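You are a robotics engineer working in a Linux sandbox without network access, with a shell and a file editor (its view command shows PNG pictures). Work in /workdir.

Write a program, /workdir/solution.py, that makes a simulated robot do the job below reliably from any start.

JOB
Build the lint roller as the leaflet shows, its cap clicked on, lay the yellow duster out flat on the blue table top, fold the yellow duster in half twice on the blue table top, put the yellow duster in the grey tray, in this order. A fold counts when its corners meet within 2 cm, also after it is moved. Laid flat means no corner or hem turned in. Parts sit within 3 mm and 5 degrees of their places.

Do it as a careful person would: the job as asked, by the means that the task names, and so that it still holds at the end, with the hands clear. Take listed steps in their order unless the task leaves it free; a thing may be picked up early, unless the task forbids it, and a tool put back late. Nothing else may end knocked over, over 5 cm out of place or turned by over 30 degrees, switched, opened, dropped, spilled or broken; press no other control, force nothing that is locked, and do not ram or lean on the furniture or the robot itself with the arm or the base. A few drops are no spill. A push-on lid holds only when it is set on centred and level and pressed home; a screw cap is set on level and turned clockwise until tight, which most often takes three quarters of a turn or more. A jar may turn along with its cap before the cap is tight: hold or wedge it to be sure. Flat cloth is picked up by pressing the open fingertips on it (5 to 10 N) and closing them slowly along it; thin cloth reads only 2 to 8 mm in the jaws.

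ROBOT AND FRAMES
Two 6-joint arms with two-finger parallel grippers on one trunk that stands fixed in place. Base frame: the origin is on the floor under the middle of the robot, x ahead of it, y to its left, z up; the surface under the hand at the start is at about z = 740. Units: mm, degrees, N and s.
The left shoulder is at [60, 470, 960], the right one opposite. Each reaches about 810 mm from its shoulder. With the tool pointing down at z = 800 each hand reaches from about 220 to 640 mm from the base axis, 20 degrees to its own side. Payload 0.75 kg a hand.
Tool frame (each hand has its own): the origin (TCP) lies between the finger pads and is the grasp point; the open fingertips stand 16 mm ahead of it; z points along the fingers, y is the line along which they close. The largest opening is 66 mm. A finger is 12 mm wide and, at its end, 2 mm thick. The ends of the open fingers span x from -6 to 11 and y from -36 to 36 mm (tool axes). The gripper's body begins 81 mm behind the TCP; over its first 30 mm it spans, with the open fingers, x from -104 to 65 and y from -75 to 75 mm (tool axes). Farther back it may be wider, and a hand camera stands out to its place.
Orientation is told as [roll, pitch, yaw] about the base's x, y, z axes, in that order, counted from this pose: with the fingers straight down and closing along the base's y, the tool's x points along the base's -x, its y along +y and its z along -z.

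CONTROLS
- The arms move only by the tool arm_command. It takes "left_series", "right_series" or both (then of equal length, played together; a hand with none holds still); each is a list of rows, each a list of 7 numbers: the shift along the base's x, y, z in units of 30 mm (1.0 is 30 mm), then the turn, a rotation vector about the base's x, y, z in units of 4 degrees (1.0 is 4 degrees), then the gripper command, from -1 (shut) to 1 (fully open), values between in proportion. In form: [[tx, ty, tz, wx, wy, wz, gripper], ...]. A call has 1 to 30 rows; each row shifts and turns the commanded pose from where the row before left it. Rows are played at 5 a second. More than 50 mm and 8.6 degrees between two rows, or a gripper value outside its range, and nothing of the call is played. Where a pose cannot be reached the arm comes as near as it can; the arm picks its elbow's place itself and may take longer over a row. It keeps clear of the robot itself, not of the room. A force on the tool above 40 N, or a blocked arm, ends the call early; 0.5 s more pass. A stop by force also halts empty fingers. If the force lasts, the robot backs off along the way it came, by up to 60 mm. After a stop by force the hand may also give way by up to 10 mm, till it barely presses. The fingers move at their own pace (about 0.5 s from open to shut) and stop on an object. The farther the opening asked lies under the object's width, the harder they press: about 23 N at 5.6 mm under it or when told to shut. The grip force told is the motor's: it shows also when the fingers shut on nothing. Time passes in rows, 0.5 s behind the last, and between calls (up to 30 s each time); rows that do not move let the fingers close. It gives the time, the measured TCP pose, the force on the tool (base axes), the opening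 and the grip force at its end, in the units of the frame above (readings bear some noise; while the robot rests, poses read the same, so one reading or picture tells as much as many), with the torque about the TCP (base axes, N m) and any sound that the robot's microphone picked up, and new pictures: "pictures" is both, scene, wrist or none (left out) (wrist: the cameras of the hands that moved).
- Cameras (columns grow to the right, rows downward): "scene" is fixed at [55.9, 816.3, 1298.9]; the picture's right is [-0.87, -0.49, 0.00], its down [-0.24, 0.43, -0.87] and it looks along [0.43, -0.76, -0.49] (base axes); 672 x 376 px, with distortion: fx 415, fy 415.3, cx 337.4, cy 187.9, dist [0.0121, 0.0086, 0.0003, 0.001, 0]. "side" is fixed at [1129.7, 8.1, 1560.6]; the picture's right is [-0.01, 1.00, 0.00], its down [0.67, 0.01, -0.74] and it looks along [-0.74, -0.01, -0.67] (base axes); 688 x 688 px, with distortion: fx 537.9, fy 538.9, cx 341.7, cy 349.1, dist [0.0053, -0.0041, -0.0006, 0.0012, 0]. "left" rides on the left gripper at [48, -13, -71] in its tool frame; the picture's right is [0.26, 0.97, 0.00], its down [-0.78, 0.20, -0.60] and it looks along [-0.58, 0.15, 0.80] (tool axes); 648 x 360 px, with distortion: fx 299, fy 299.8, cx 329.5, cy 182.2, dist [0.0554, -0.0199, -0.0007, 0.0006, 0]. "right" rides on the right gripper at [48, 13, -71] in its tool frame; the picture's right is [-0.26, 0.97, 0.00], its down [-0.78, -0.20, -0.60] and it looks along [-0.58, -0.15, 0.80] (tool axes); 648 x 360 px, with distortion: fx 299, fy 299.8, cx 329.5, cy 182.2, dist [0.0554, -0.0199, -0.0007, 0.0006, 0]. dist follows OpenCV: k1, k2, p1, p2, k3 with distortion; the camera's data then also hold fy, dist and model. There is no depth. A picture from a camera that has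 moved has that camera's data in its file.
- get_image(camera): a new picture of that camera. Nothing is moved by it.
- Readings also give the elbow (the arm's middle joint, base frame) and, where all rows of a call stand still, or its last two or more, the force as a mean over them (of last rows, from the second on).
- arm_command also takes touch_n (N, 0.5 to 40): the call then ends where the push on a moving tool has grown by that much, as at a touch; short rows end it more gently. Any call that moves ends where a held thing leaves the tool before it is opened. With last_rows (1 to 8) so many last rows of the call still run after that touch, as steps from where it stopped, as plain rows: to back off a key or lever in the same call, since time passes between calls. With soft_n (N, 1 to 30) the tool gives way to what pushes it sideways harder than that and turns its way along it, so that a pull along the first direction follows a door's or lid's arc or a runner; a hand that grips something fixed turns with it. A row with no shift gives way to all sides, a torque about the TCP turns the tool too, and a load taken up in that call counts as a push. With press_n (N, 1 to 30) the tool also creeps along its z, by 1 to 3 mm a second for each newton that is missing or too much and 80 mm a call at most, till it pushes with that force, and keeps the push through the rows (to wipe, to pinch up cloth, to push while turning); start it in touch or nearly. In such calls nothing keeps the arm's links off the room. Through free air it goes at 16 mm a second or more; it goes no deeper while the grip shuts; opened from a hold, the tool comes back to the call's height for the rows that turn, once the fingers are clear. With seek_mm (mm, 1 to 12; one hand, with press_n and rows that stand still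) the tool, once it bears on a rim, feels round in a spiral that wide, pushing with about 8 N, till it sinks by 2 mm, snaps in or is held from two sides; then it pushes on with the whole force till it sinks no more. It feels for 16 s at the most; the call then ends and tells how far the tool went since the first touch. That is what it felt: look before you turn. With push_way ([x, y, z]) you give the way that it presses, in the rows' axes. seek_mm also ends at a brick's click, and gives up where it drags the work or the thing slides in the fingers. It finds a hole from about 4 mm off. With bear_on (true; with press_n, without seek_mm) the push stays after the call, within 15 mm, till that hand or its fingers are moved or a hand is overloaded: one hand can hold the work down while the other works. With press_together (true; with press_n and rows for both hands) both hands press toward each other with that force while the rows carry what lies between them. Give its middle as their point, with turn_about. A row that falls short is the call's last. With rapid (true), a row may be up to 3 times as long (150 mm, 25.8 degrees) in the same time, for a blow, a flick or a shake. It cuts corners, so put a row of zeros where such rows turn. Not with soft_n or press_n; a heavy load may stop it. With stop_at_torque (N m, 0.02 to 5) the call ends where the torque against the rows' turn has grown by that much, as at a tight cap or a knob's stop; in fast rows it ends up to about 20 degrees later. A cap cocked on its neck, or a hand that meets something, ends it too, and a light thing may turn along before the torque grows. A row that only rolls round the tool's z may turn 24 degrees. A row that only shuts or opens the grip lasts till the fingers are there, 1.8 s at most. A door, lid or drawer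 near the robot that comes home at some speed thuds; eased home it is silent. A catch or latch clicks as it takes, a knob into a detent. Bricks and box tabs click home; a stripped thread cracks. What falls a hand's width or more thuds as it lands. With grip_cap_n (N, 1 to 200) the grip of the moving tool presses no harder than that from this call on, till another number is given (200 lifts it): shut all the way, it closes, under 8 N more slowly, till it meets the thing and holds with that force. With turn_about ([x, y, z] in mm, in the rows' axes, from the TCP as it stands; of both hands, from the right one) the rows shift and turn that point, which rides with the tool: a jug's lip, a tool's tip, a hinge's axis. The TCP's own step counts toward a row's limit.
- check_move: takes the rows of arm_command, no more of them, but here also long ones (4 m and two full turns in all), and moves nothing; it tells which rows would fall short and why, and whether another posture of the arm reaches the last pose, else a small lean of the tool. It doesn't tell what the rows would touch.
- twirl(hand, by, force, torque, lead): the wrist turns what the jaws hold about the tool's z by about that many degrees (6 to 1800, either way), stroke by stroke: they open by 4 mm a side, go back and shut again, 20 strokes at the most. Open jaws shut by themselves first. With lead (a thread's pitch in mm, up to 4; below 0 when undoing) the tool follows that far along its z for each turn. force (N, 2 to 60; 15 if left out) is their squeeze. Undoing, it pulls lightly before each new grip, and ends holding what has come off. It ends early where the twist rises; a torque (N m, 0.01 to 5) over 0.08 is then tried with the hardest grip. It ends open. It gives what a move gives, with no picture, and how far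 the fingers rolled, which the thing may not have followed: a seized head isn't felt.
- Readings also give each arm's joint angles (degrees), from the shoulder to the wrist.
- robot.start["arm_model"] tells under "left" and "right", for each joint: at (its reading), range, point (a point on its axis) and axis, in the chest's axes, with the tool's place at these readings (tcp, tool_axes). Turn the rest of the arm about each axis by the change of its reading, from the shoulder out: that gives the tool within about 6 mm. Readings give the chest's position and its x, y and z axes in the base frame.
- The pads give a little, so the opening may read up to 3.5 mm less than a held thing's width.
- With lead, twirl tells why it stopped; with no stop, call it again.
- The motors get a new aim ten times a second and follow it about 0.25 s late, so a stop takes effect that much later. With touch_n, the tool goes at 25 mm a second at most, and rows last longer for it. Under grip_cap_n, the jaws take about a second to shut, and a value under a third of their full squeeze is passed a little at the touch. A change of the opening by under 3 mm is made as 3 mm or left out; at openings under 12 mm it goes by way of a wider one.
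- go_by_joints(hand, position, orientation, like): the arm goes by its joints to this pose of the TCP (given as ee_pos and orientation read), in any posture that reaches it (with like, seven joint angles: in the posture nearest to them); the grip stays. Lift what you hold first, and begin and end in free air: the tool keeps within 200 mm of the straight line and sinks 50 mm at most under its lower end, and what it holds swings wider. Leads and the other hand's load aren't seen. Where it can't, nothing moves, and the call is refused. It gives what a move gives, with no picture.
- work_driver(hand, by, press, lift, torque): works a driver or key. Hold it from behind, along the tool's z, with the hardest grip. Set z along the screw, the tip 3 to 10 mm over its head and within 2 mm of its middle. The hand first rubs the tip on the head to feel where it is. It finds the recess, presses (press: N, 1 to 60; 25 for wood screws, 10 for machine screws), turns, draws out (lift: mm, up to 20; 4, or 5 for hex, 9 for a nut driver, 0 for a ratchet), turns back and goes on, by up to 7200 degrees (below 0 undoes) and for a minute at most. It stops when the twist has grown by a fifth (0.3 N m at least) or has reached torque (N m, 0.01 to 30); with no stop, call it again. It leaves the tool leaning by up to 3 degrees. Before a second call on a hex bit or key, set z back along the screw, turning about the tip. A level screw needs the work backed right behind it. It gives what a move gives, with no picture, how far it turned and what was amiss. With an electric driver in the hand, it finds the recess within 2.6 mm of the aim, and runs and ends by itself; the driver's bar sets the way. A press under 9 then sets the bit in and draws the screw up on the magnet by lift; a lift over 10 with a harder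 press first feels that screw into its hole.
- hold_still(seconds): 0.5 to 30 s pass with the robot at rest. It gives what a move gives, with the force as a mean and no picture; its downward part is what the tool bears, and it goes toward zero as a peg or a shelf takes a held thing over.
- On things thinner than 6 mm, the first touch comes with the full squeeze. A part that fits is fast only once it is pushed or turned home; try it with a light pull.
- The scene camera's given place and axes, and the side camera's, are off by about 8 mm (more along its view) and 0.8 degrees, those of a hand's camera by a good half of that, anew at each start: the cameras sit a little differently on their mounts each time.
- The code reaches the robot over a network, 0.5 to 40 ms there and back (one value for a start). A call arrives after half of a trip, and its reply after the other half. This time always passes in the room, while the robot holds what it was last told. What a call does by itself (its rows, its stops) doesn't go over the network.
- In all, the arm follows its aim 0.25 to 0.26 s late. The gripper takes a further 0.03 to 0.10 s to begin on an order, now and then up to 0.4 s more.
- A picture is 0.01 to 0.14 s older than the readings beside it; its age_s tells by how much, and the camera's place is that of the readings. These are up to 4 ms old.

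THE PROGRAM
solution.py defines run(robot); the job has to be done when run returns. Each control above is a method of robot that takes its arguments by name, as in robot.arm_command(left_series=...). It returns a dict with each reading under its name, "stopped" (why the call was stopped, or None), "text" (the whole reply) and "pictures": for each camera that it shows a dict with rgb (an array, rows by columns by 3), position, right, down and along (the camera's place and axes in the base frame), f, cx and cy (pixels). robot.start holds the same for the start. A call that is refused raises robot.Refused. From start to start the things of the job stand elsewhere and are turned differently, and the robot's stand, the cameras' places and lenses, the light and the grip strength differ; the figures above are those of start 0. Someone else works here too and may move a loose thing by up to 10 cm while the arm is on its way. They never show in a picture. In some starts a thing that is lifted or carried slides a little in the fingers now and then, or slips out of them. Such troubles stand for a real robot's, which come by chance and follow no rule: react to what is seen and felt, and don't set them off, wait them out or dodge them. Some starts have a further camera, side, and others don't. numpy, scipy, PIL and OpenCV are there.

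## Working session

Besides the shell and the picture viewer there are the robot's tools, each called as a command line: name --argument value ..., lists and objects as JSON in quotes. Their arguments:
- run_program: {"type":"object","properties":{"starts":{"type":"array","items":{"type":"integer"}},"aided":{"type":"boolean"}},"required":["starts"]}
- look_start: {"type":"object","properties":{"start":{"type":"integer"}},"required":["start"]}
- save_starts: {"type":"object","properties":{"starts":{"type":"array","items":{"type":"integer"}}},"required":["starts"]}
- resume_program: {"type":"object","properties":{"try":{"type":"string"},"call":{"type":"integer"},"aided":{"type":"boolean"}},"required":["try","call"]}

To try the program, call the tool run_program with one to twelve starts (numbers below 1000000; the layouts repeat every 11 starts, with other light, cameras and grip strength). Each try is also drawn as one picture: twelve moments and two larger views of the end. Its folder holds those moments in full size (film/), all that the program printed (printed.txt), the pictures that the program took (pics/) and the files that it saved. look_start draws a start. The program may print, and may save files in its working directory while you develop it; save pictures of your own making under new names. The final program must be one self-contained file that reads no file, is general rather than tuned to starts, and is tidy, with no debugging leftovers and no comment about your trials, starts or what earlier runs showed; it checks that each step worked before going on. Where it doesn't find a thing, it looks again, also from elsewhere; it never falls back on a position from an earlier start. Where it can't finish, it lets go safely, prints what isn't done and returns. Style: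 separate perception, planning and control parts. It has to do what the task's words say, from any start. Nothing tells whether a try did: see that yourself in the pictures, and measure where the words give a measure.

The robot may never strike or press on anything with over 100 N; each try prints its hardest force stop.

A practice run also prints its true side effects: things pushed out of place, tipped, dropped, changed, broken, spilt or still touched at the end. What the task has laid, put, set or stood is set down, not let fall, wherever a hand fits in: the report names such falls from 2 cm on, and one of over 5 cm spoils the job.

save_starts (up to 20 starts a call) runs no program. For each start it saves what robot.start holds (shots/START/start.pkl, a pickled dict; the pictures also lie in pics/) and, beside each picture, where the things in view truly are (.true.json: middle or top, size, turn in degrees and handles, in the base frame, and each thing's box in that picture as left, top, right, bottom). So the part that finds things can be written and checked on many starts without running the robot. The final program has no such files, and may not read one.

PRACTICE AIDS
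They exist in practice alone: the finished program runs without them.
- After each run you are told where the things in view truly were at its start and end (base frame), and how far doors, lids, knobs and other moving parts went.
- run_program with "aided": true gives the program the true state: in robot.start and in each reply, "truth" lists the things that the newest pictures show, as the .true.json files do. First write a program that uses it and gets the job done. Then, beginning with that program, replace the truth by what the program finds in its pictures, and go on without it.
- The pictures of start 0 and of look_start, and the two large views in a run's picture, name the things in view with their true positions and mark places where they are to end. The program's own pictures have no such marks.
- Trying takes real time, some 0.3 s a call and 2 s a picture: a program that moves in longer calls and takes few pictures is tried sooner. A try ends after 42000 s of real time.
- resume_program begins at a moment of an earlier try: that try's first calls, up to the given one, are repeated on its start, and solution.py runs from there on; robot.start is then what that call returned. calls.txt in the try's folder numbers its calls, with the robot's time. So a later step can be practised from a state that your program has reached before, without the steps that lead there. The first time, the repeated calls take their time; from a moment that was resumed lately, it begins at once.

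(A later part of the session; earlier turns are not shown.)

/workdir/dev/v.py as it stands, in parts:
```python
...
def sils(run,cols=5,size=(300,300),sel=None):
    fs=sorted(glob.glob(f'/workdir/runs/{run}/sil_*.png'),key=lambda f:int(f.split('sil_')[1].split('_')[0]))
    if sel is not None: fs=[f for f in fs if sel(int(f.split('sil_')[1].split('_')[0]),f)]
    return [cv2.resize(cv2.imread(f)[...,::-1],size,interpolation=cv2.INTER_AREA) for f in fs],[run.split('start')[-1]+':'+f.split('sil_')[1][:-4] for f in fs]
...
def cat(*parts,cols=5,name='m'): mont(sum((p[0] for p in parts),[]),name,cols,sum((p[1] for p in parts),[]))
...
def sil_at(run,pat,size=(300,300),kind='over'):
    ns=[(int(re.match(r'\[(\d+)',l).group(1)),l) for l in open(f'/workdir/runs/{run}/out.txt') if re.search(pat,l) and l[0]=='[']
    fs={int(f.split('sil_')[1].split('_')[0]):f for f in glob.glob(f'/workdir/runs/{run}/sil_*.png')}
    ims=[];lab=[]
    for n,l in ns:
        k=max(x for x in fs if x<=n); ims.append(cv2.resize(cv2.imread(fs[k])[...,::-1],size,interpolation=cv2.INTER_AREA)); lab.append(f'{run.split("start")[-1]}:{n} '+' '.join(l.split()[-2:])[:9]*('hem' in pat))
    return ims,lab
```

```bash
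cd /workdir/dev && python3 -c "
from v import *
cat(*[sil_at('023_start%d'%s,'take_tip failed') for s in (42,43,44,45,48,49,50,51)],sils('023_start47',sel=lambda n,f:n>651),sils('023_start51',sel=lambda n,f:n>1131),cols=5)"; cd ..; grep -h -B2 "take_tip failed" runs/023_start{44,45,48,50}/out.txt | cut -c1-130 | grep -v "^--" | head -30;  grep -E "ENTER cap|sound|pushed" runs/023_start40/out.txt | cut -c1-250 | sed -n 4,9p
```

```text
[440] t=599 rt=1300 away [[417, 83, 749], [435, -212, 744], [251, -263, 742], [258, 87, 741]] open 0.62 top 779.0 
[447] t=614 rt=1327 hem [256.  90.] [ 252. -262.] 352 True
[451] t=619 rt=1332 take_tip failed right
[559] t=775 rt=2064 away [[423, 82, 754], [248, 76, 741], [252, -264, 746], [442, -205, 750]] open 0.6 top 777.0 
[566] t=790 rt=2089 hem [250.  82.] [ 250. -262.] 344 True
[570] t=796 rt=2094 take_tip failed right
    raise Lost
<run_path>.Lost
[582] t=813 rt=2111 take_tip failed right
    raise Lost
<run_path>.Lost
[784] t=1163 rt=3392 take_tip failed right
    raise Lost
<run_path>.Lost
[796] t=1182 rt=3411 take_tip failed right
[979] t=1475 rt=4192 taut 314 [[381, 136, 841], [389, -200, 859], [376, -149, 1099], [388, 149, 1138]] open 0.11 top 1157.0 
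[981] t=1482 rt=4212 toward [[520, 143, 741], [491, -207, 753], [263, -156, 741], [252, 134, 755]] open 0.74 top 772.0 
[991] t=1496 rt=4248 take_tip failed right
[1312] t=1998 rt=5722 hem [418. 160.] [ 408. -200.] 360 False
[1326] t=2018 rt=5783 pinch right [ 403. -151.] az 88 lean 0 [-2.  -2.1  7.4] F 9.6 roll -0.2 slide 0.1 w 2.0
[1330] t=2025 rt=5806 take_tip failed left
[699] t=985 rt=2673 FLAT? sides [342.2 344.8 320.6 356.4] cut 2.7 stray 11.1 area 0.869 [[230, 115, 741], [215, -237, 743], [562, 
[699] t=985 rt=2673 hem [226. 118.] [ 226. -236.] 354 True
[703] t=990 rt=2678 take_tip failed right
[817] t=1169 rt=3240 hem [410.  64.] [ 252. -204.] 311 False
[833] t=1195 rt=3314 pinch right [ 297. -199.] az 59 lean 0 [2.2 4.9 4.2] F 9.2 roll -0.4 slide 0.0 w 2.7
[837] t=1202 rt=3337 take_tip failed left
[255] t=330 rt=433 ENTER cap True [ -0.5  -0.4 212.7] [ -0.4  -0.7 210.9] [  0.1  -0.8 209.6] [ -0.1  -1.  208.5] [ -0.4  -1.1 205.7]
  [267] push_home/click/step/shift/move/play stop: None | sound: snap
[267] t=340 rt=458 pushed True 28 [  1.5   0.8 204.3] [  0.4   0.5 204.1] [  1.5   0.2 204. ] [  1.5  -0.9 204. ] [  0.5   0.2 203.9] [  2.2   0.4 203. ]
[289] t=358 rt=502 pushed False 51 [  0.    0.8 207.3] [  1.1   0.2 206.9] [  0.7  -0.1 206.8] [  0.6  -0.3 206.7] [  0.9  -0.4 206.6] [  1.1  -0.5 206.4] [  1.3  -0.8 205.4] [  1.4   0.6 205.1] [  1.8   0.5 205.1] [  1.9   0.6 204.9]
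[310] t=375 rt=543 pushed False 50 [  0.2   1.7 206.7] [  0.7   0.9 206.6] [  0.8   0.7 206.6] [  0.6   0.8 206.6] [  0.9   0.8 206.5] [  1.7   0.3 206.4] [  1.6   0.4 206.4] [  1.5   0.6 206.3] [  1.8   0.7 206.3] [  1.8   0.7 206.3]
[331] t=393 rt=588 pushed False 50 [ -0.8  -2.2 207. ] [  0.4  -1.  207.1] [  0.9  -0.4 206.9] [  0.3   0.5 206.9] [  0.7   1.1 206.7] [  1.2   1.3 206.6] [  1.4   1.5 206.6] [  2.1   1.5 206.6] [  1.9   1.4 206.6] [  1.9   1.4 206.6]
```

View /workdir/view/m.png

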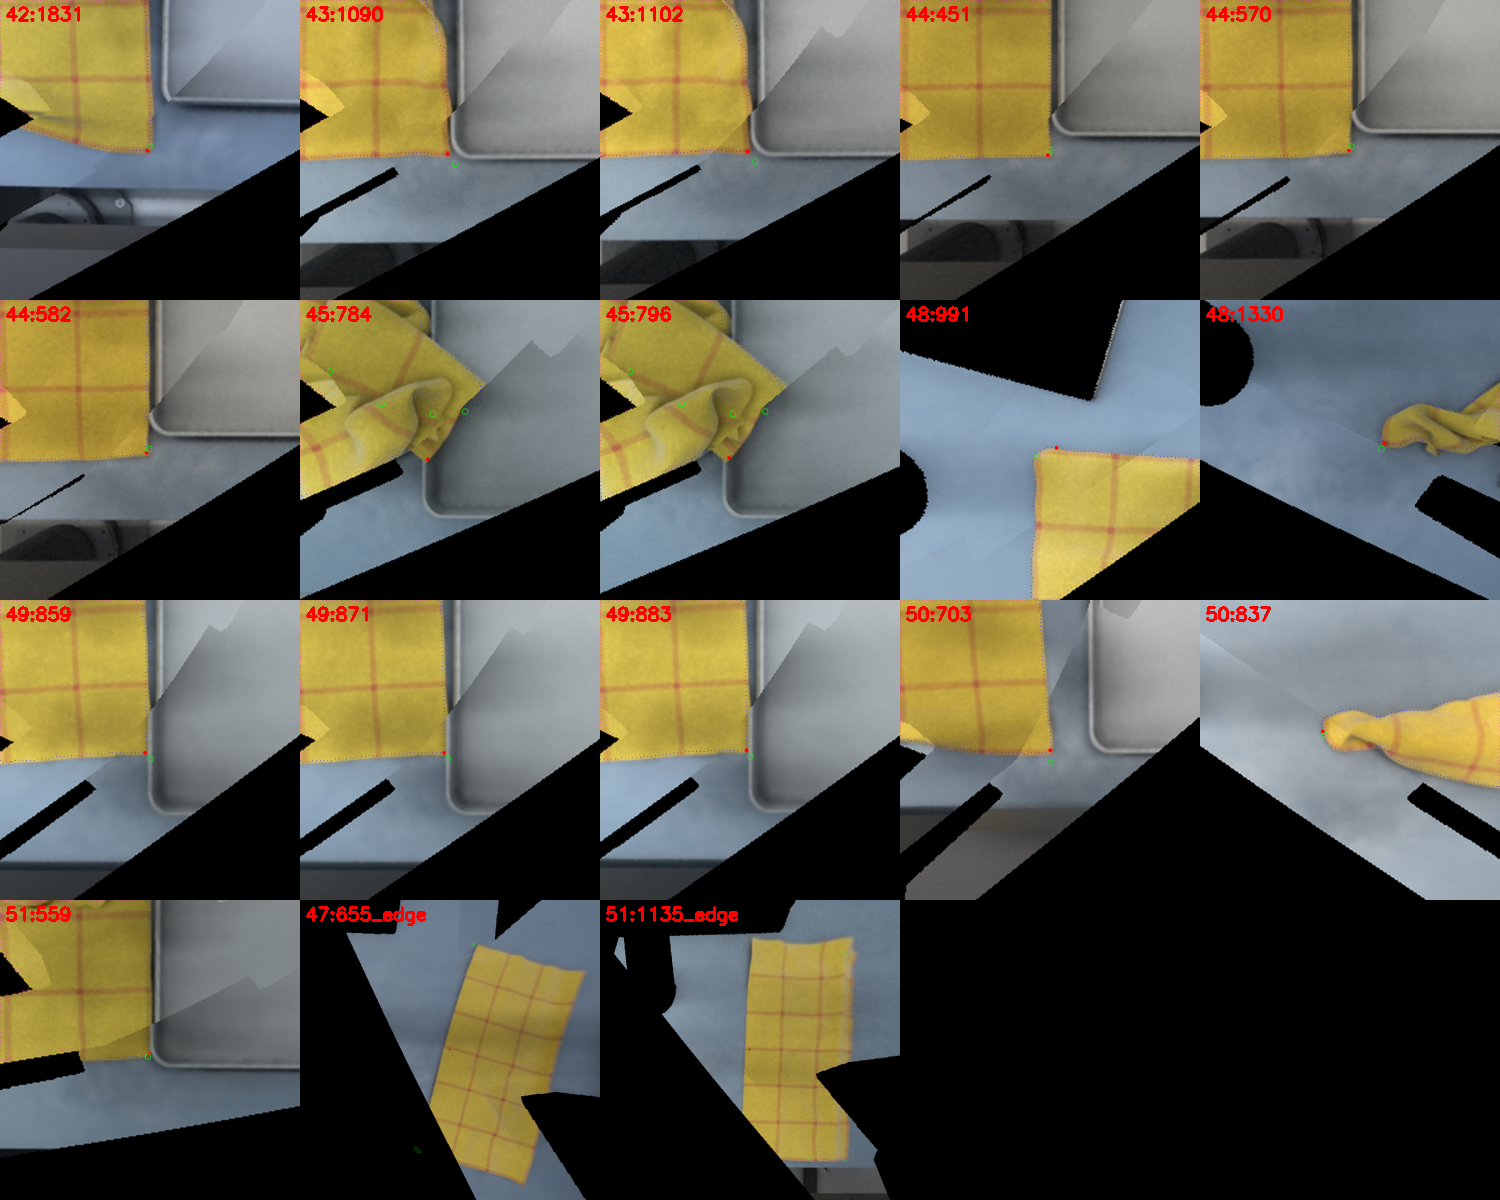

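```bash
cd /workdir; ls; wc -l src/*.py; cat src/e_planning.py
```

```text
build.py
dev
mk.sh
pics
runs
shots
solution.py
src
src_bak_020
start0
tools_mont.py
view
  238 src/a_geometry.py
  389 src/b_vision.py
  110 src/c_scene.py
   86 src/d_cloth.py
  402 src/e_planning.py
  104 src/f_control.py
   53 src/g_survey.py
  278 src/h_roller.py
  319 src/i_duster.py
 1979 total


# ======================================================================================
# Planning: room to move, routes and grasps
# ======================================================================================

def box_points(*spans, pitch=9.0):
    """Points on the faces of a box."""
    axes = [np.linspace(a, b, int(np.ceil((b - a) / pitch)) + 1) for a, b in spans]
    points = np.stack(np.meshgrid(*axes), -1).reshape(-1, 3)
    return points[np.any((points == points.min(0)) | (points == points.max(0)), 1)]


GRIPPER_POINTS = np.vstack([box_points(*spans) for spans in GRIPPER_BOXES])


def finger_points(opening):
    rings = [np.stack([block, (block + block[[2, 3, 0, 1, 6, 7, 4, 5]]) / 2]) for block in finger_blocks(opening)]
    return np.vstack([np.linspace(ring[:, :4], ring[:, 4:], 6).reshape(-1, 3) for ring in rings])


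def housing_points(arm):
    """The gripper without its fingers, in the tool frame."""
    return np.vstack([GRIPPER_POINTS, box_points((43, 66), (-11, 11), (-95, -73)) + [0, 13 * arm.side, 0]])


def body_points(body):
    return body.pose.to_world([at_height(radius * toward(angle), z)
                               for radius, bottom, top, _ in SHAPES[body.name].prisms
                               for z in np.linspace(bottom, top, int((top - bottom) / 10) + 2)
                               for angle in range(0, 360, 20)])


def distance_to(body, points):
    local = body.pose.to_local(points)
    from_axis, distances = norm(local[:, :2]), []
    for radius, bottom, top, _ in SHAPES[body.name].prisms:
        gaps = np.column_stack([from_axis - radius, np.maximum(bottom - local[:, 2], local[:, 2] - top)])
        distances.append(norm(np.maximum(gaps, 0)) + np.minimum(gaps.max(1), 0))
    return np.min(distances, 0)


class Scene:
    """What is known to stand on the table, and where the arms are."""

    def __init__(self):
        self.bodies = {}
        self.leaflet = self.tray = self.front = None
        self.arms = {}

    def blocks(self):
        """The corners of convex blocks round the standing parts and the leaflet."""
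        blocks = [body_points(body) for body in self.bodies.values()]
        if self.leaflet is not None:
            depth, width, height = LEAFLET_SIZE
            blocks.append(self.leaflet.to_world(np.vstack([
                np.linspace([x, -width / 2, z], [x, width / 2, z], 12) for x, z in ((0, 0), (depth, 0), (depth, height))])))
        return blocks

    def distance(self, points, skip=()):
        """How far each point is from the nearest obstacle other than the table."""
        x, _, z = points.T
        distances = [np.maximum.reduce([x - 177, z - 835, 780 - z])]
        distances += [distance_to(body, points) for name, body in self.bodies.items() if name not in skip]
        if self.leaflet is not None:
            x, y, z = self.leaflet.to_local(points).T
            cos, sin = toward(LEAFLET_LEAN)
            distances.append(np.maximum.reduce([z * sin - x * cos, x - LEAFLET_SIZE[0],
                                                np.abs(y) - LEAFLET_SIZE[1] / 2, z - LEAFLET_SIZE[2]]))
        if self.tray is not None and "tray" not in skip:
            x, y, z = self.tray.to_local(points).T
            distances.append(np.maximum(np.maximum(np.abs(x), np.abs(y)) - TRAY_SIZE / 2, z))
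        return np.min(distances, 0)

    def room(self, arm, pose, points, skip=()):
        """The least room around the arm at a pose; points are the hand's, in the tool frame."""
        elbow, wrist, _ = arm.links(arm.joints(pose))
        points, forearm = pose.to_world(points), np.linspace(elbow, wrist, 12)
        rooms = [self.distance(points, skip).min(), points[:, 2].min() - TABLE_Z + 20,
                 self.distance(forearm, skip).min() - 40]
        for hand, capsules in self.arms.items():
            for a, b, radius in capsules if hand != arm.hand else ():
                rooms += [distance_to_segment(points[::4], a, b).min() - radius,
                          distance_to_segment(forearm, a, b).min() - radius - 45]
        return min(rooms)


def hand_points(arm, opening, held=None):
    """Points all over the hand and the body that it holds, in the tool frame."""
    return np.vstack([housing_points(arm), finger_points(opening)] + ([body_points(held)] if held else []))


def straight(start, goal, pace=38.0, turn=6.2):
    """The poses along the straight way to a goal, one for each row."""
    step = start.step_to(goal)
    count = int(np.ceil(max(norm(step[:3]) / pace, norm(step[3:]) / turn, 1e-3)))
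    return [between(start, goal, share) for share in np.arange(1, count + 1) / count]


def by_joints(arm, start, goal, pace=40.0):
    """The poses along an even turn of all joints to a goal, one for each row."""
    first, last = arm.joints(start), arm.joints(goal)
    fine = [arm.pose(q) for q in np.linspace(first, last, 9)]
    steps = np.array([a.step_to(b) for a, b in zip(fine, fine[1:])])
    count = int(np.ceil(8 * max(norm(steps[:, :3]).max() / pace, norm(steps[:, 3:]).max() / 6.2, 1e-3)))
    return [arm.pose(q) for q in np.linspace(first, last, count + 1)[1:]]


def raised(arm, pose, z):
    """A pose straight above the given one, at the height z or as near to it as the arm gets."""
    for height in np.arange(z, pose.p[2], -15.0):
        higher = Pose(at_height(pose.p, height), pose.R)
        if arm.leeway(higher) > 0:
            return higher
    return pose


def plan_route(scene, arm, start, goal, points, pace=40.0):
    """The lowest way between two poses that keeps clear of things, or else the clearest one."""
    wanted = min(30, *(scene.room(arm, pose, points) - 3 for pose in (start, goal)))
    best = -np.inf, None
    for z in (0, 860, 920, 980, 1030, 1080, 1130):
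        first, last = raised(arm, start, z), raised(arm, goal, z)
        middle = by_joints(arm, first, last, pace)
        path = (straight(start, first, pace) if first is not start else []) + middle
        path += straight(last, goal, pace) if last is not goal else []
        checked = [start] + path
        checked += [between(a, b, 0.5) for a, b in zip(checked, path)]
        room = min(scene.room(arm, pose, points) for pose in checked)
        room = min(room - wanted, *(scene.room(arm, pose, points) - 25 for pose in middle[2:-2]), np.inf)
        if room >= 0:
            return path
        best = max(best, (room, path), key=lambda pair: pair[0])
    return best[1]


# How a part is held: the tool's point that its axis runs through, that point's height on the
# part, the part's width there, the most that the fingers may press, and the leans to choose from.
Hold = namedtuple("Hold", "point height width squeeze leans")
HOLDS = {
    "ring": Hold((4, 0, 11), 7.5, 32.0, 200, (36, 42, 48)),
    "drum": Hold((2, 0, 4), 36.0, 35.5, 200, (30, 36, 44, 24)),
    "roll": Hold((2, 0, 4), 36.0, 47.0, 6, (33, 38, 45)),
    "cap": Hold((4, 0, 11), 12.0, 21.0, 200, (28, 36, 44, 20)),
    "cover": Hold((2, 0, 6), 40.0, 54.4, 12, (38, 44, 50)),
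}
# The heights on the stand at which a part's foot clears everything, meets its guide and is seated,
# what guides it, and the tilt at which a sleeve is hooked over that guide.
Seat = namedtuple("Seat", "clear entry home guide tilt")
SEATS = {
    "ring": Seat(213.4, 213.4, 101.2, "handle", 0),
    "drum": Seat(213.4, 213.4, 113.2, "handle", 0),
    "roll": Seat(213.4, 201.2, 101.2, "drum", 12),
    "cap": Seat(213.4, 213.4, 201.8, "handle", 0),
    "cover": Seat(220.0, 204.5, 101.2, "roll", 0),
}
BACK_OFF = 75.0
HOVER = 25.0


def holding(body, azimuth, lean):
    """The tool's pose that holds an upright part."""
    hold, axes = HOLDS[body.name], tool_axes(azimuth, lean)
    return Pose(body.pose.p + hold.height * UP - axes @ hold.point, axes)


def carrying(held, place, azimuth):
    """The tool's pose that brings a held body to a place, with the fingers toward the azimuth."""
    axes = TOOL_DOWN @ turn_between(held.pose.R[:, 2], -UP)
    axes = turn_between(UP, place.R[:, 2]) @ rot([0, 0, azimuth + 90 - heading(axes[:, 1])]) @ axes
    return Pose(place.p - axes @ held.pose.p, axes)


def backed_off(pose, by=BACK_OFF):
    return pose.shifted(-by * pose.R[:, 2])


def on_stand(scene, height):
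    return scene.bodies["stand"].pose.nudged([0, 0, height, 0, 0, 0])


def rate(scene, arm, poses, touched):
    """How well a row of poses suits the open hand, apart from the things it works on; below zero it doesn't."""
    leeway = min(arm.leeway(pose) for pose in poses)
    if leeway < 0:
        return leeway - 100
    points = hand_points(arm, OPEN)
    room = min(scene.room(arm, pose, points, touched) for pose in poses) - 4
    if room < 0:
        return room
    return 18 + min(room, 16) + 0.3 * min(leeway, 15) - 0.1 * abs(arm.joints(poses[0])[5])


def plan_placing(scene, arm, held):
    """The rating of the best azimuth at which to lower a held part onto the stand, and that azimuth."""
    seat, options = SEATS[held.name], []
    built = ("stand", *PARTS[:PARTS.index(held.name)])
    for azimuth in range(-70, 31, 10):
        first, last = (carrying(held, on_stand(scene, height), azimuth) for height in (seat.clear + HOVER, seat.home))
        rating = rate(scene, arm, [last, backed_off(last), between(first, last, 0.5), first], built)
        options.append((rating - 0.1 * abs(azimuth + 15) * (rating > 0), azimuth))
    return max(options)


def plan_watching(scene, arm, azimuth):
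    """A pose from which the other hand's camera sees across a hand that works at the stand toward the azimuth."""
    options, points = [], hand_points(arm, OPEN)
    for across, distance, lean in product(azimuth + np.arange(60, 121, 10), range(170, 330, 30), (45, 35)):
        place = scene.bodies["stand"].pose.p[:2] - distance * toward(across)
        pose = Pose(at_height(place, 980 + 0.02 * distance * (45 - lean)), tool_axes(across, lean))
        lack = min(arm.leeway(pose) - 4, 0) + min(scene.room(arm, pose, points) - 30, 0)
        options.append((10 * lack - abs(across - azimuth - 90) - 0.3 * distance, pose))
    return max(options, key=lambda option: option[0])[1]


def plan_grasp(scene, arm, body):
    """The rating of the best pose in which to take a standing part to the stand, and that pose."""
    options, leans = [], HOLDS[body.name].leans
    for lean in leans:
        placing, _ = plan_placing(scene, arm, Body(body.name, holding(body, 0, lean).inverse() @ body.pose))
        for azimuth in np.arange(-136, 137, 8) + arm.outward(body.pose.p):
            grasp = holding(body, azimuth, lean)
            poses = [grasp, backed_off(grasp, BACK_OFF / 2), backed_off(grasp), grasp.shifted(70 * UP),
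                     grasp.shifted(140 * UP)]
            rating = rate(scene, arm, poses, [body.name]) + 5 * min(placing, 0)
            options.append((rating - 0.3 * abs(lean - leans[0]) * (rating > 0), grasp))
    return max(options, key=lambda option: option[0])


# ======================================================================================
# Planning: looking at, pinching and leading the duster
# ======================================================================================

# The fingers hide most of a hand camera's picture; its clear band lies this far ahead of the tool's z.
BAND = 17
PINCH_OPENING = 44.0
LEANS = (0, 6, -6, 12, -12, 18, 24, 30, 35, 40, 45)
SIDES = {"left": 1, "right": -1}


def plan_gaze(scene, arm, target, distance, azimuth):
    """A pose whose camera has a point of the table in its clear band, from as straight above as it can."""
    options, points = [], hand_points(arm, OPEN)
    for slant, turn in product(range(0, 61, 5), (0, -25, 25, -50, 50)):
        axes = tool_axes(azimuth + turn, slant - BAND)
        camera = at_height(target, TABLE_Z) - distance * tool_axes(azimuth + turn, slant)[:, 2]
        options.append((slant + 0.6 * abs(turn), Pose(camera - axes @ arm.mount.p, axes)))
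    for _, pose in sorted(options, key=lambda option: option[0]):
        if arm.at_ease(pose) and arm.leeway(pose) > 3 and scene.room(arm, pose, points) > 25:
            return pose
    return None


def plan_stance(scene, arm, place, azimuth, leans=LEANS):
    """The tool's pose with the first of the leans at which both fingertips can stand at a place, or None."""
    points = hand_points(arm, PINCH_OPENING)
    for lean in leans:
        poses = [tips_at(at_height(place, TABLE_Z + rise), tool_axes(azimuth, lean)) for rise in (0, 40)]
        if all(arm.at_ease(pose) and arm.leeway(pose) > 3 and scene.room(arm, pose, points) > 6 for pose in poses):
            return poses[0]
    return None


def lean_of(pose):
    return np.degrees(np.arccos(np.clip(-pose.R[2, 2], -1, 1)))


def plan_pinch(scene, arm, silhouette, tip, azimuths):
    """The tool's pose that has both fingertips on the cloth as near to a tip of it as can be, or None."""
    offsets = np.moveaxis(np.mgrid[-70:71:2.0, -70:71:2.0], 0, -1).reshape(-1, 2)
    options = []
    for azimuth in azimuths:
        feet = np.array([x * toward(azimuth) + y * (PINCH_OPENING / 2 + 1) * toward(azimuth + 90)
                         for x in (-4, 4) for y in (-1, 0, 1)])
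        margin = silhouette.inside(tip + offsets[:, None] + feet).min(1)
        cost = norm(offsets) + 4 * np.maximum(6 - margin, 0) + 1e3 * (margin < 2)
        pose = plan_stance(scene, arm, tip + offsets[cost.argmin()], azimuth) if cost.min() < 1e3 else None
        if pose is not None:
            options.append((cost.min() + 0.25 * lean_of(pose) + 0.03 * abs(azimuth - np.mean(azimuths)), pose))
    return min(options, key=lambda option: option[0], default=(0, None))[1]


def within_reach(arm, point, axes):
    """The tool's pose with its tips at a point, tipped outward from the axes no more than the reach asks."""
    side = at_height(toward(arm.outward(point) - 90), 0)
    low, high = 0.0, 85 - lean_of(Pose(point, axes))
    if arm.at_ease(tips_at(point, axes)):
        return tips_at(point, axes)
    for _ in range(9):
        tilt = (low + high) / 2
        low, high = (low, tilt) if arm.at_ease(tips_at(point, rot(tilt * side) @ axes)) else (tilt, high)
    return tips_at(point, rot(high * side) @ axes)


def plan_lead(arms, starts, stops, pace):
    """Paths on which the hands' tips go in step from stop to stop; a stop is a pose of the tips."""
    fine = {hand: [starts[hand]] for hand in stops}
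    lasts = {hand: Pose(starts[hand].to_world(TIPS), starts[hand].R) for hand in stops}
    for goals in zip(*stops.values()):
        goals = dict(zip(stops, goals))
        count = max(len(straight(lasts[hand], goals[hand], 4, 1)) for hand in stops)
        for hand, share in product(stops, np.arange(1, count + 1) / count):
            fine[hand].append(within_reach(arms[hand], *between(lasts[hand], goals[hand], share)))
        lasts = goals
    steps = np.array([[a.step_to(b) for a, b in zip(path, path[1:])] for path in fine.values()])
    rows = np.r_[0, np.cumsum(np.maximum(norm(steps[..., :3]) / pace, norm(steps[..., 3:]) / 5.5).max(0))]
    picked = np.interp(np.linspace(0, rows[-1], int(rows[-1]) + 2)[1:], rows, np.arange(len(rows)))
    return {hand: [between(path[int(k)], path[int(np.ceil(k))], k % 1) for k in picked] for hand, path in fine.items()}


# The free square of the table: the x of its near side and the y of its middle.
Ground = namedtuple("Ground", "near middle")


def plan_ground(scene):
    return Ground(max(scene.front + 20, 226), (scene.tray.p[1] + TRAY_SIZE / 2 + scene.bodies["stand"].pose.p[1] - 100) / 2)


class Line(namedtuple("Line", "centre angle span")):
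    """A level line between the hands: its middle, its heading from the right hand to the left, and its length."""

    def end(self, hand):
        return self.centre + SIDES[hand] * self.span / 2 * toward(self.angle)

    def azimuth(self, hand):
        return self.angle + 90 * (1 + SIDES[hand])

    def leans(self):
        """The leans that keep two hands that face each other along the line apart."""
        return [lean for lean in LEANS if 115 * toward(lean)[0] - 112 * toward(lean)[1] < self.span / 2 - 32]

    def stops(self, way, steps):
        """For both hands, a stop for each step: a shift along the way and a height over the table."""
        lean = self.leans()[0]
        return {hand: [Pose(at_height(self.end(hand) + shift * way, TABLE_Z + height), tool_axes(self.azimuth(hand), lean))
                       for shift, height in steps] for hand in HANDS}


def swing(start, goal, height):
    """The stops on which the hands go level from one line to another, keeping their distance."""
    lines = [Line(*(a + share * (b - a) for a, b in zip(start, goal))) for share in np.linspace(0, 1, 9)[1:]]
    return {hand: [line.stops(toward(0), [(0, height)])[hand][0] for line in lines] for hand in HANDS}


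# A duster that hangs from its middle line is drawn along these steps to lie folded.
FOLD_DEPTH = (CLOTH_SIZE - PINCH_OPENING) / 2
FOLD_STEPS = [(-195, FOLD_DEPTH + 45), (-190, FOLD_DEPTH + 10), (-145, FOLD_DEPTH - 20), (-55, 55), (0, 14)]
HEM_MARGIN = 12.0


def ease_of(scene, arms, stops):
    """How well both hands get through their stops: the least of their room and leeway, and their arms' distance."""
    worst = np.inf
    for places in zip(*stops.values()):
        poses = {hand: within_reach(arms[hand], *place) for hand, place in zip(stops, places)}
        scene.arms = {hand: arms[hand].capsules(pose) for hand, pose in poses.items()}
        for (hand, pose), place in zip(poses.items(), places):
            arm, tipped = arms[hand], norm(rotvec(pose.R @ place.R.T))
            worst = min(worst, scene.room(arm, pose, hand_points(arm, 10)[::3]) - 8, 2 * arm.leeway(pose) - 6, 45 - tipped)
    return worst


def plan_laying(scene, arms, span, turns, then=None):
    """Where to lay a duster that hangs from a fold between the hands: the fold's last place, and the way to it.

    then tells for such a pair whether the next step can be done from there.
    """
    scene, ground, options = copy(scene), plan_ground(scene), []
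    for turn, side, x, y in product(turns, (1, -1), range(70, 260, 20), range(-120, 181, 20)):
        way, centre = toward(turn + 90 + 90 * side), np.array([ground.near + x, ground.middle + y])
        line = Line(centre + (CLOTH_SIZE / 4 - PINCH_OPENING / 2) * way, 90 + turn, span)
        cloth = np.array([centre + a * way + b * (span / 2 + HEM_MARGIN) * toward(line.angle)
                          for a in (-130, -90, 0, 90) for b in np.linspace(-1, 1, 5)])
        free = min(scene.distance(np.column_stack([cloth, np.full(len(cloth), CLOTH_Z)])).min() - 20,
                   cloth[:, 0].min() - ground.near + 10)
        if free > 0:
            options.append((abs(turn - turns[0]) + 0.15 * norm(centre - [ground.near + 130, -70]), line, way))
    best = -np.inf, None
    for _, line, way in sorted(options, key=lambda option: option[0]):
        ease = ease_of(scene, arms, line.stops(way, FOLD_STEPS[:0:-1]))
        if ease > best[0] and (then is None or then(scene, line, way)):
            best = ease, (line, way)
        if best[0] > 0:
            break
    return best[1]


def plan_crease(scene, arms, line):
    """The poses in which both hands can pinch the ends of a line, or None."""
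    scene, poses = copy(scene), {}
    scene.arms = {}
    for hand in HANDS:
        poses[hand] = plan_stance(scene, arms[hand], line.end(hand), line.azimuth(hand), line.leans())
        if poses[hand] is None:
            return None
        scene.arms = {hand: arms[hand].capsules(poses[hand])}
    return poses


def middle_line(centre, along, width):
    """The line on which the hands pinch a duster of a given width, with the left hand's end to the left."""
    return Line(centre, heading(along * np.sign(along[1])), width - 2 * HEM_MARGIN)
```

```bash
cd /workdir; cat src/i_duster.py
```

```text
# ======================================================================================
# The job: handling the duster
# ======================================================================================

PRESS = {"press_n": 8, "push_way": [0.0, 0.0, -1.0]}
# While they press, the fingertips creep away from the shoulder by about this much.
CREEP = 3.5


def stop(x, y, z, azimuth=0.0, lean=0.0):
    return Pose(np.array([x, y, z], float), tool_axes(azimuth, lean))


def gaze(rig, hand, targets, distance, azimuth):
    """Views of those points of the table that the hand can look at."""
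    views = []
    for target in targets:
        pose = plan_gaze(rig.scene, rig.arms[hand], target, distance, azimuth)
        if pose is None: note('no gaze',hand,target) #D
        if pose is not None:
            rig.travel(hand, pose, opening=OPEN)
            views.append(rig.look(hand))
            views[-1].mask(rig.scene.blocks())
    return views


def look_over(rig, hand, targets, azimuth):
    """The duster's silhouette, from views of the targets."""
    sil=Silhouette(gaze(rig, hand, targets, 400, azimuth), *CLOTH_AREA, 2.0); show(sil,'over'); return sil #D
    return Silhouette(gaze(rig, hand, targets, 400, azimuth), *CLOTH_AREA, 2.0)


def holds_cloth(rig, hand):
    return rig.openings[hand] == SHUT and rig.width(hand) > 0.8


def check_hold(rig, hands=HANDS):
    if not all(holds_cloth(rig, hand) for hand in hands):
        note('LOST',[rig.width(h) for h in hands]) #D
        raise Lost


def pinch(rig, hand, pose):
    """Press the open fingertips on the cloth and close them along it. Returns whether they hold it."""
    aim=pose #D
    pose = pose.shifted(at_height(-CREEP * toward(rig.arms[hand].outward(pose.p)), 0))
    rig.travel(hand, pose.shifted(45 * UP), opening=PINCH_OPENING)
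    for rise in (24, 12):
        rig.move(hand, pose.shifted(rise * UP), pace=8, rest=0)
    rig.settle(hand, pose.shifted(8 * UP), 1.5, 3)
    rig.grip(hand, PINCH_OPENING, rest=9, grip_cap_n=200, **PRESS)
    rig.play({hand:[]},1,pictures='wrist',**PRESS); a=rig.pose(hand); f=rig.force(hand)[2] #D
    rig.grip(hand, (PINCH_OPENING, SHUT), rest=9, **PRESS)
    b=rig.pose(hand) #D
    rig.grip(hand, SHUT)
    rig.shift(hand, 28 * UP, pace=8)
    rig.look(hand); note('pinch',hand,aim.to_world(TIPS)[:2],'az',round(wrap(heading(aim.R[:,1])-90)),'lean',round(lean_of(aim)),a.p-aim.p,'F',f,'roll %.1f slide %.1f'%(np.degrees(np.arcsin(a.R[2,1])),(b.p-a.p)@a.R[:,1]),'w',rig.width(hand)) #D
    return holds_cloth(rig, hand)


def take_tip(rig, hand, tip, way, azimuths=None):
    """Look closely at a tip of the duster that points a given way, and pinch it."""
    arm = rig.arms[hand]
    outward = arm.outward(tip)
    for attempt in range(3):
        targets = [tip - 20 * way + ahead * toward(outward) for ahead in (-35, 35)]
        near = Silhouette(gaze(rig, hand, targets, 240, outward), tip - 120, tip + 120, 1.0)
        rim = near.rim[near.sure & (norm(near.rim - tip) < 60)]
        if not len(rim):
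            show(near,'nothing') #D
            break
        tip = rim[(rim @ way).argmax()]
        pose = plan_pinch(rig.scene, arm, near, tip - 15 * attempt * way,
                          outward + np.arange(-110, 111, 10) if azimuths is None else azimuths)
        show(near,'near',[tip]+([] if pose is None else [pose.to_world(TIPS+[0,y,0])[:2] for y in (-23,23)])) #D
        if pose is None:
            break
        if pinch(rig, hand, pose):
            return
    note('take_tip failed',hand) #D
    raise Lost


def release(rig, hands):
    """Open the fingers slowly and draw them off the cloth."""
    rig.play(dict.fromkeys(hands, []), 7, (SHUT, PINCH_OPENING))
    rig.play({hand: straight(rig.pose(hand), backed_off(rig.pose(hand), 80), 14) for hand in hands})


def lower(rig, hands, height):
    rig.lead({hand: [Pose(at_height(rig.tips(hand), TABLE_Z + height), rig.pose(hand).R)] for hand in hands}, 15)


def park(rig, hands=HANDS):
    for hand in hands:
        rig.travel(hand, PARKED[hand], opening=OPEN)


def line_between(rig):
    left, right = (rig.tips(hand)[:2] for hand in HANDS)
    return Line((left + right) / 2, heading(left - right), norm(left - right))


def tauten(rig, most):
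    """Move the hands apart until the cloth pulls at them. Returns the span at which it is just straight."""
    pulls = []
    while line_between(rig).span < most:
        along = at_height(toward(line_between(rig).angle), 0)
        rig.play({hand: [rig.pose(hand).shifted(4 * side * along)] for hand, side in SIDES.items()}, 0)
        check_hold(rig)
        pulls.append((rig.force("right") - rig.force("left")) @ along / 2)
        if len(pulls) > 2 and pulls[-1] > min(pulls[1:]) + 3 or len(pulls) > 60:
            break
    note('  pulls',round(line_between(rig).span),np.array(pulls[-12:])) #D
    return line_between(rig).span - 6


# ======================================================================================
# The job: spreading the duster
# ======================================================================================

class Spreading:
    """Brings the duster from a heap to lie flat.

    The tail of a cloth that was hung up and then drawn out along the table is one of its corners,
    and the hem across from one that is held straight hangs free. So each grip leads to a better one.
    """

    def __init__(self, rig):
        self.rig = rig
        self.near, self.middle = plan_ground(rig.scene)
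        self.turn = 25

    def both(self, *places, **options):
        """Lead both hands through places: how far from the near side, at which height, how far apart."""
        def lean(span):
            return Line(None, 90, span).leans()[0] if self.turn > 45 else 0

        self.rig.lead({hand: [stop(self.near + x, self.middle + side * span / 2, TABLE_Z + z, -side * self.turn, lean(span))
                              for x, z, span in places] for hand, side in SIDES.items()}, **options)
        check_hold(self.rig)

    def hang_up(self):
        """Lift the duster clear of the table and straighten it between the hands. Returns their span."""
        rig, span = self.rig, np.clip(line_between(self.rig).span - 15, 210, 290 if self.turn > 45 else 230)
        lower(rig, HANDS, 140)
        self.both((150, 280, span), (150, 390, span))
        span=tauten(rig, 375); duster(rig,tag=f'taut {span:.0f}'); return span #D
        return tauten(rig, 375)

    def look(self, *aheads):
        return look_over(self.rig, "right", [(self.near + ahead, self.middle - 20) for ahead in aheads], 15)

    def draw_out(self):
        """Take the heap by the right hand, draw it out to the right, and give its tail to the left hand."""
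        rig, x, y = self.rig, self.near + 110, max(self.middle, -90)
        heap = self.look(70, 210, 350)
        way = unit(rig.arms["right"].shoulder[:2] - heap.centre())
        take_tip(rig, "right", heap.tip(way), way)
        lower(rig, ["right"], 210)
        rig.lead({"right": [stop(x, y, 1130, 50), stop(x, y + 90, 1240, 55)]}, 35, rest=4)
        duster(rig,tag='hang') #D
        rig.lead({"right": [stop(x, y + 150, 1205, 55), stop(x, y + 60, 1060, 50), stop(x, y - 100, 920, 45),
                            stop(x, y - 270, 830, 45)]})
        duster(rig,tag='drawn') #D
        check_hold(rig, ["right"])
        strip = look_over(rig, "left", [(x, y + 160), (x, y + 20)], -80)
        hold = rig.tips("right")[:2]
        tail = strip.rim[norm(strip.rim - hold).argmax()]
        take_tip(rig, "left", tail, unit(tail - hold))
        self.turn = 25

    def take_tail(self, span):
        """Draw the duster out toward the robot and give its tail to the right hand."""
        slack = np.clip(span - 60, 220, 280)
        self.both((350, 375, span), (320, 290, span), (195, 135, span), (90, 60, slack), (20, 18, slack))
        duster(self.rig,tag='toward') #D
        release(self.rig, ["right"])
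        take_tip(self.rig, "right", self.look(170, 310).tip(toward(0)), toward(0))
        self.turn = 25

    def lay_free_hem(self, span):
        """Lay the lower part of the duster out on the near side, and let go of it."""
        self.both((20, 380, span), (15, 320, span), (70, 275, span), (235, 165, span), (215, 100, 250), (200, 22, 250))
        duster(self.rig,tag='away') #D
        release(self.rig, HANDS)
        park(self.rig, ["left"])

    def take_hem(self, cloth):
        """Take the duster's two near corners. Returns whether a whole hem lay straight between them."""
        tips = {hand: cloth.tip(toward(180 - 45 * side)) for hand, side in SIDES.items()}
        line = Line(None, heading(tips["left"] - tips["right"]), norm(tips["left"] - tips["right"]))
        note('hem',*tips.values(),round(line.span),cloth.is_hem(*tips.values())) #D
        if line.span < 200:
            raise Lost
        for hand in HANDS[::-1]:
            take_tip(self.rig, hand, tips[hand], toward(line.angle + 90 - 45 * SIDES[hand]),
                     line.azimuth(hand) + np.arange(-30, 31, 10) if line.span < 300 else [line.azimuth(hand)])
        self.turn = 90
        return cloth.is_hem(*tips.values())

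    def lay_flat(self, span):
        """Lay the duster out toward the robot, and smooth the pleats out of the corners that were held."""
        rig = self.rig
        self.both((365, 345, span), (385, 305, span), (335, 262, span), (215, 130, span), (120, 55, span), (56, 14, span))
        duster(rig,tag='laid'); checkpoint(rig,'laid') #D
        rig.play(dict.fromkeys(HANDS, []), 8, **PRESS)
        back = [-PINCH_OPENING / 2 - 2, 0, 0]
        rig.play({hand: straight(rig.pose(hand), rig.pose(hand).shifted(back), 2.5) for hand in HANDS}, 0,
                 (SHUT, PINCH_OPENING + 4), **PRESS)
        rig.play({hand: straight(rig.pose(hand), rig.pose(hand).shifted(80 * UP), 10) for hand in HANDS})
        park(rig, ["left"])

    def is_flat(self, cloth):
        corners = cloth.corners()
        cut, stray = rim_faults(cloth, corners)
        duster(self.rig,tag=f'FLAT? sides {sides_of(corners)} cut {cut:.1f} stray {stray:.1f} area {cloth.area/350**2:.3f}') #D
        return np.abs(sides_of(corners) - CLOTH_SIZE).max() < 14 and cut < 14 and stray < 11

    def run(self):
        """Returns the silhouette of the flat duster."""
        self.draw_out()
        self.take_tail(self.hang_up())
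        whole = False
        for _ in range(9):
            span = self.hang_up()
            if span > 355:
                self.take_tail(span)
                whole = False
            elif whole and span > 305:
                self.lay_flat(span)
                cloth = self.look(40, 175, 310)
                if self.is_flat(cloth):
                    return cloth
                self.take_hem(cloth)
                whole = False
            else:
                self.lay_free_hem(span)
                whole = self.take_hem(self.look(30, 160))
        raise Lost


# ======================================================================================
# The job: folding the duster and putting it away
# ======================================================================================

def middle_of_edge(rig, hand, line):
    """Where the hand's own camera shows the middle of the duster's edge at its end of a line, a little way in."""
    inward, end = toward(line.azimuth(hand)), line.end(hand)
    across = inward[::-1] * [1, -1]
    views = gaze(rig, hand, [end - 10 * inward, end + 45 * inward], 330, line.azimuth(hand))
    cloth = Silhouette(views, end - 250, end + 250, 1.0)
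    a, b = (cloth.rim - end) @ across, (cloth.rim - end) @ inward
    beside = cloth.sure & (b > 5) & (b < 60)
    groups = a[beside & (a < -100)], a[beside & (a > 100)], b[cloth.sure & (np.abs(a) < 40) & (b < 30)]
    show(cloth,'edge',[end]) #D
    if min(map(len, groups)) < 8:
        raise Lost
    first, last, edge = map(np.median, groups)
    note('edge',hand,round(first,1),round(last,1),round(edge,1)) #D
    return end + (first + last) / 2 * across + (edge + HEM_MARGIN) * inward


def fold(rig, line, turns, then=None):
    """Lift the duster by a line through its middle, so that its halves hang together, and lay it down folded.

    Returns the line as it was laid and the way in which the hands went.
    """
    ends = {}
    for hand in HANDS:
        ends[hand] = middle_of_edge(rig, hand, line)
        park(rig, [hand])
    line = Line(np.mean(list(ends.values()), 0), heading(ends["left"] - ends["right"]), norm(ends["left"] - ends["right"]))
    poses, laying = plan_crease(rig.scene, rig.arms, line), plan_laying(rig.scene, rig.arms, line.span, turns, then)
    note('crease',line,laying) #D
    if poses is None or laying is None:
        raise Lost
    for hand in HANDS:
        if not any(pinch(rig, hand, poses[hand]) for _ in range(2)):
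            raise Lost
    rig.lead(line._replace(span=line.span - 3).stops(toward(0), [(0, 60), (0, FOLD_STEPS[0][1])]), 15)
    check_hold(rig)
    duster(rig,tag='lifted') #D
    laid, way = laying
    rig.lead(swing(line, Line(laid.centre + FOLD_STEPS[0][0] * way, laid.angle, laid.span), FOLD_STEPS[0][1]), 20, rest=3)
    duster(rig,tag='turned') #D
    rig.lead(laid.stops(way, FOLD_STEPS[1:]), 15)
    duster(rig,tag='folded') #D
    check_hold(rig)
    release(rig, HANDS)
    park(rig)
    return laid, way


def look_at_folded(rig, centre):
    cloth = look_over(rig, "right", [centre + [ahead, 0] for ahead in (-130, 0, 130)], 15)
    corners = cloth.corners(); c=duster(rig,tag=f'FOLD sides {sides_of(corners)} faults {np.array(rim_faults(cloth,corners))}') #D
    note('GAPS',norm(c[:,None]-c[None])[np.triu_indices(4,1)]) #D
    return cloth.corners()


def fold_twice(rig, cloth):
    """Returns the packet's corners, and which way its fold and its open side face."""
    def next_line(line, way):
        return middle_line(line.centre - (CLOTH_SIZE / 4 - PINCH_OPENING / 2) * way, way, CLOTH_SIZE / 2)

    corners = cloth.corners()
    along = max(unit(np.roll(corners, -1, 0) - corners), key=lambda side: side[1])
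    laid, first_way = fold(rig, middle_line(corners.mean(0), along, CLOTH_SIZE), (75, 68, 82, 90),
                           lambda scene, *laying: plan_crease(scene, rig.arms, next_line(*laying)))
    corners = look_at_folded(rig, next_line(laid, first_way).centre)
    checkpoint(rig,'fold1') #D
    along = max(unit(np.roll(corners, -1, 0) - corners), key=lambda side: side @ first_way)
    line = middle_line(corners.mean(0), along, CLOTH_SIZE / 2)
    laid, way = fold(rig, line, (0, -20, 20))
    corners = look_at_folded(rig, next_line(laid, way).centre)
    return corners, way, toward(heading(-first_way) + laid.angle - line.angle)
```

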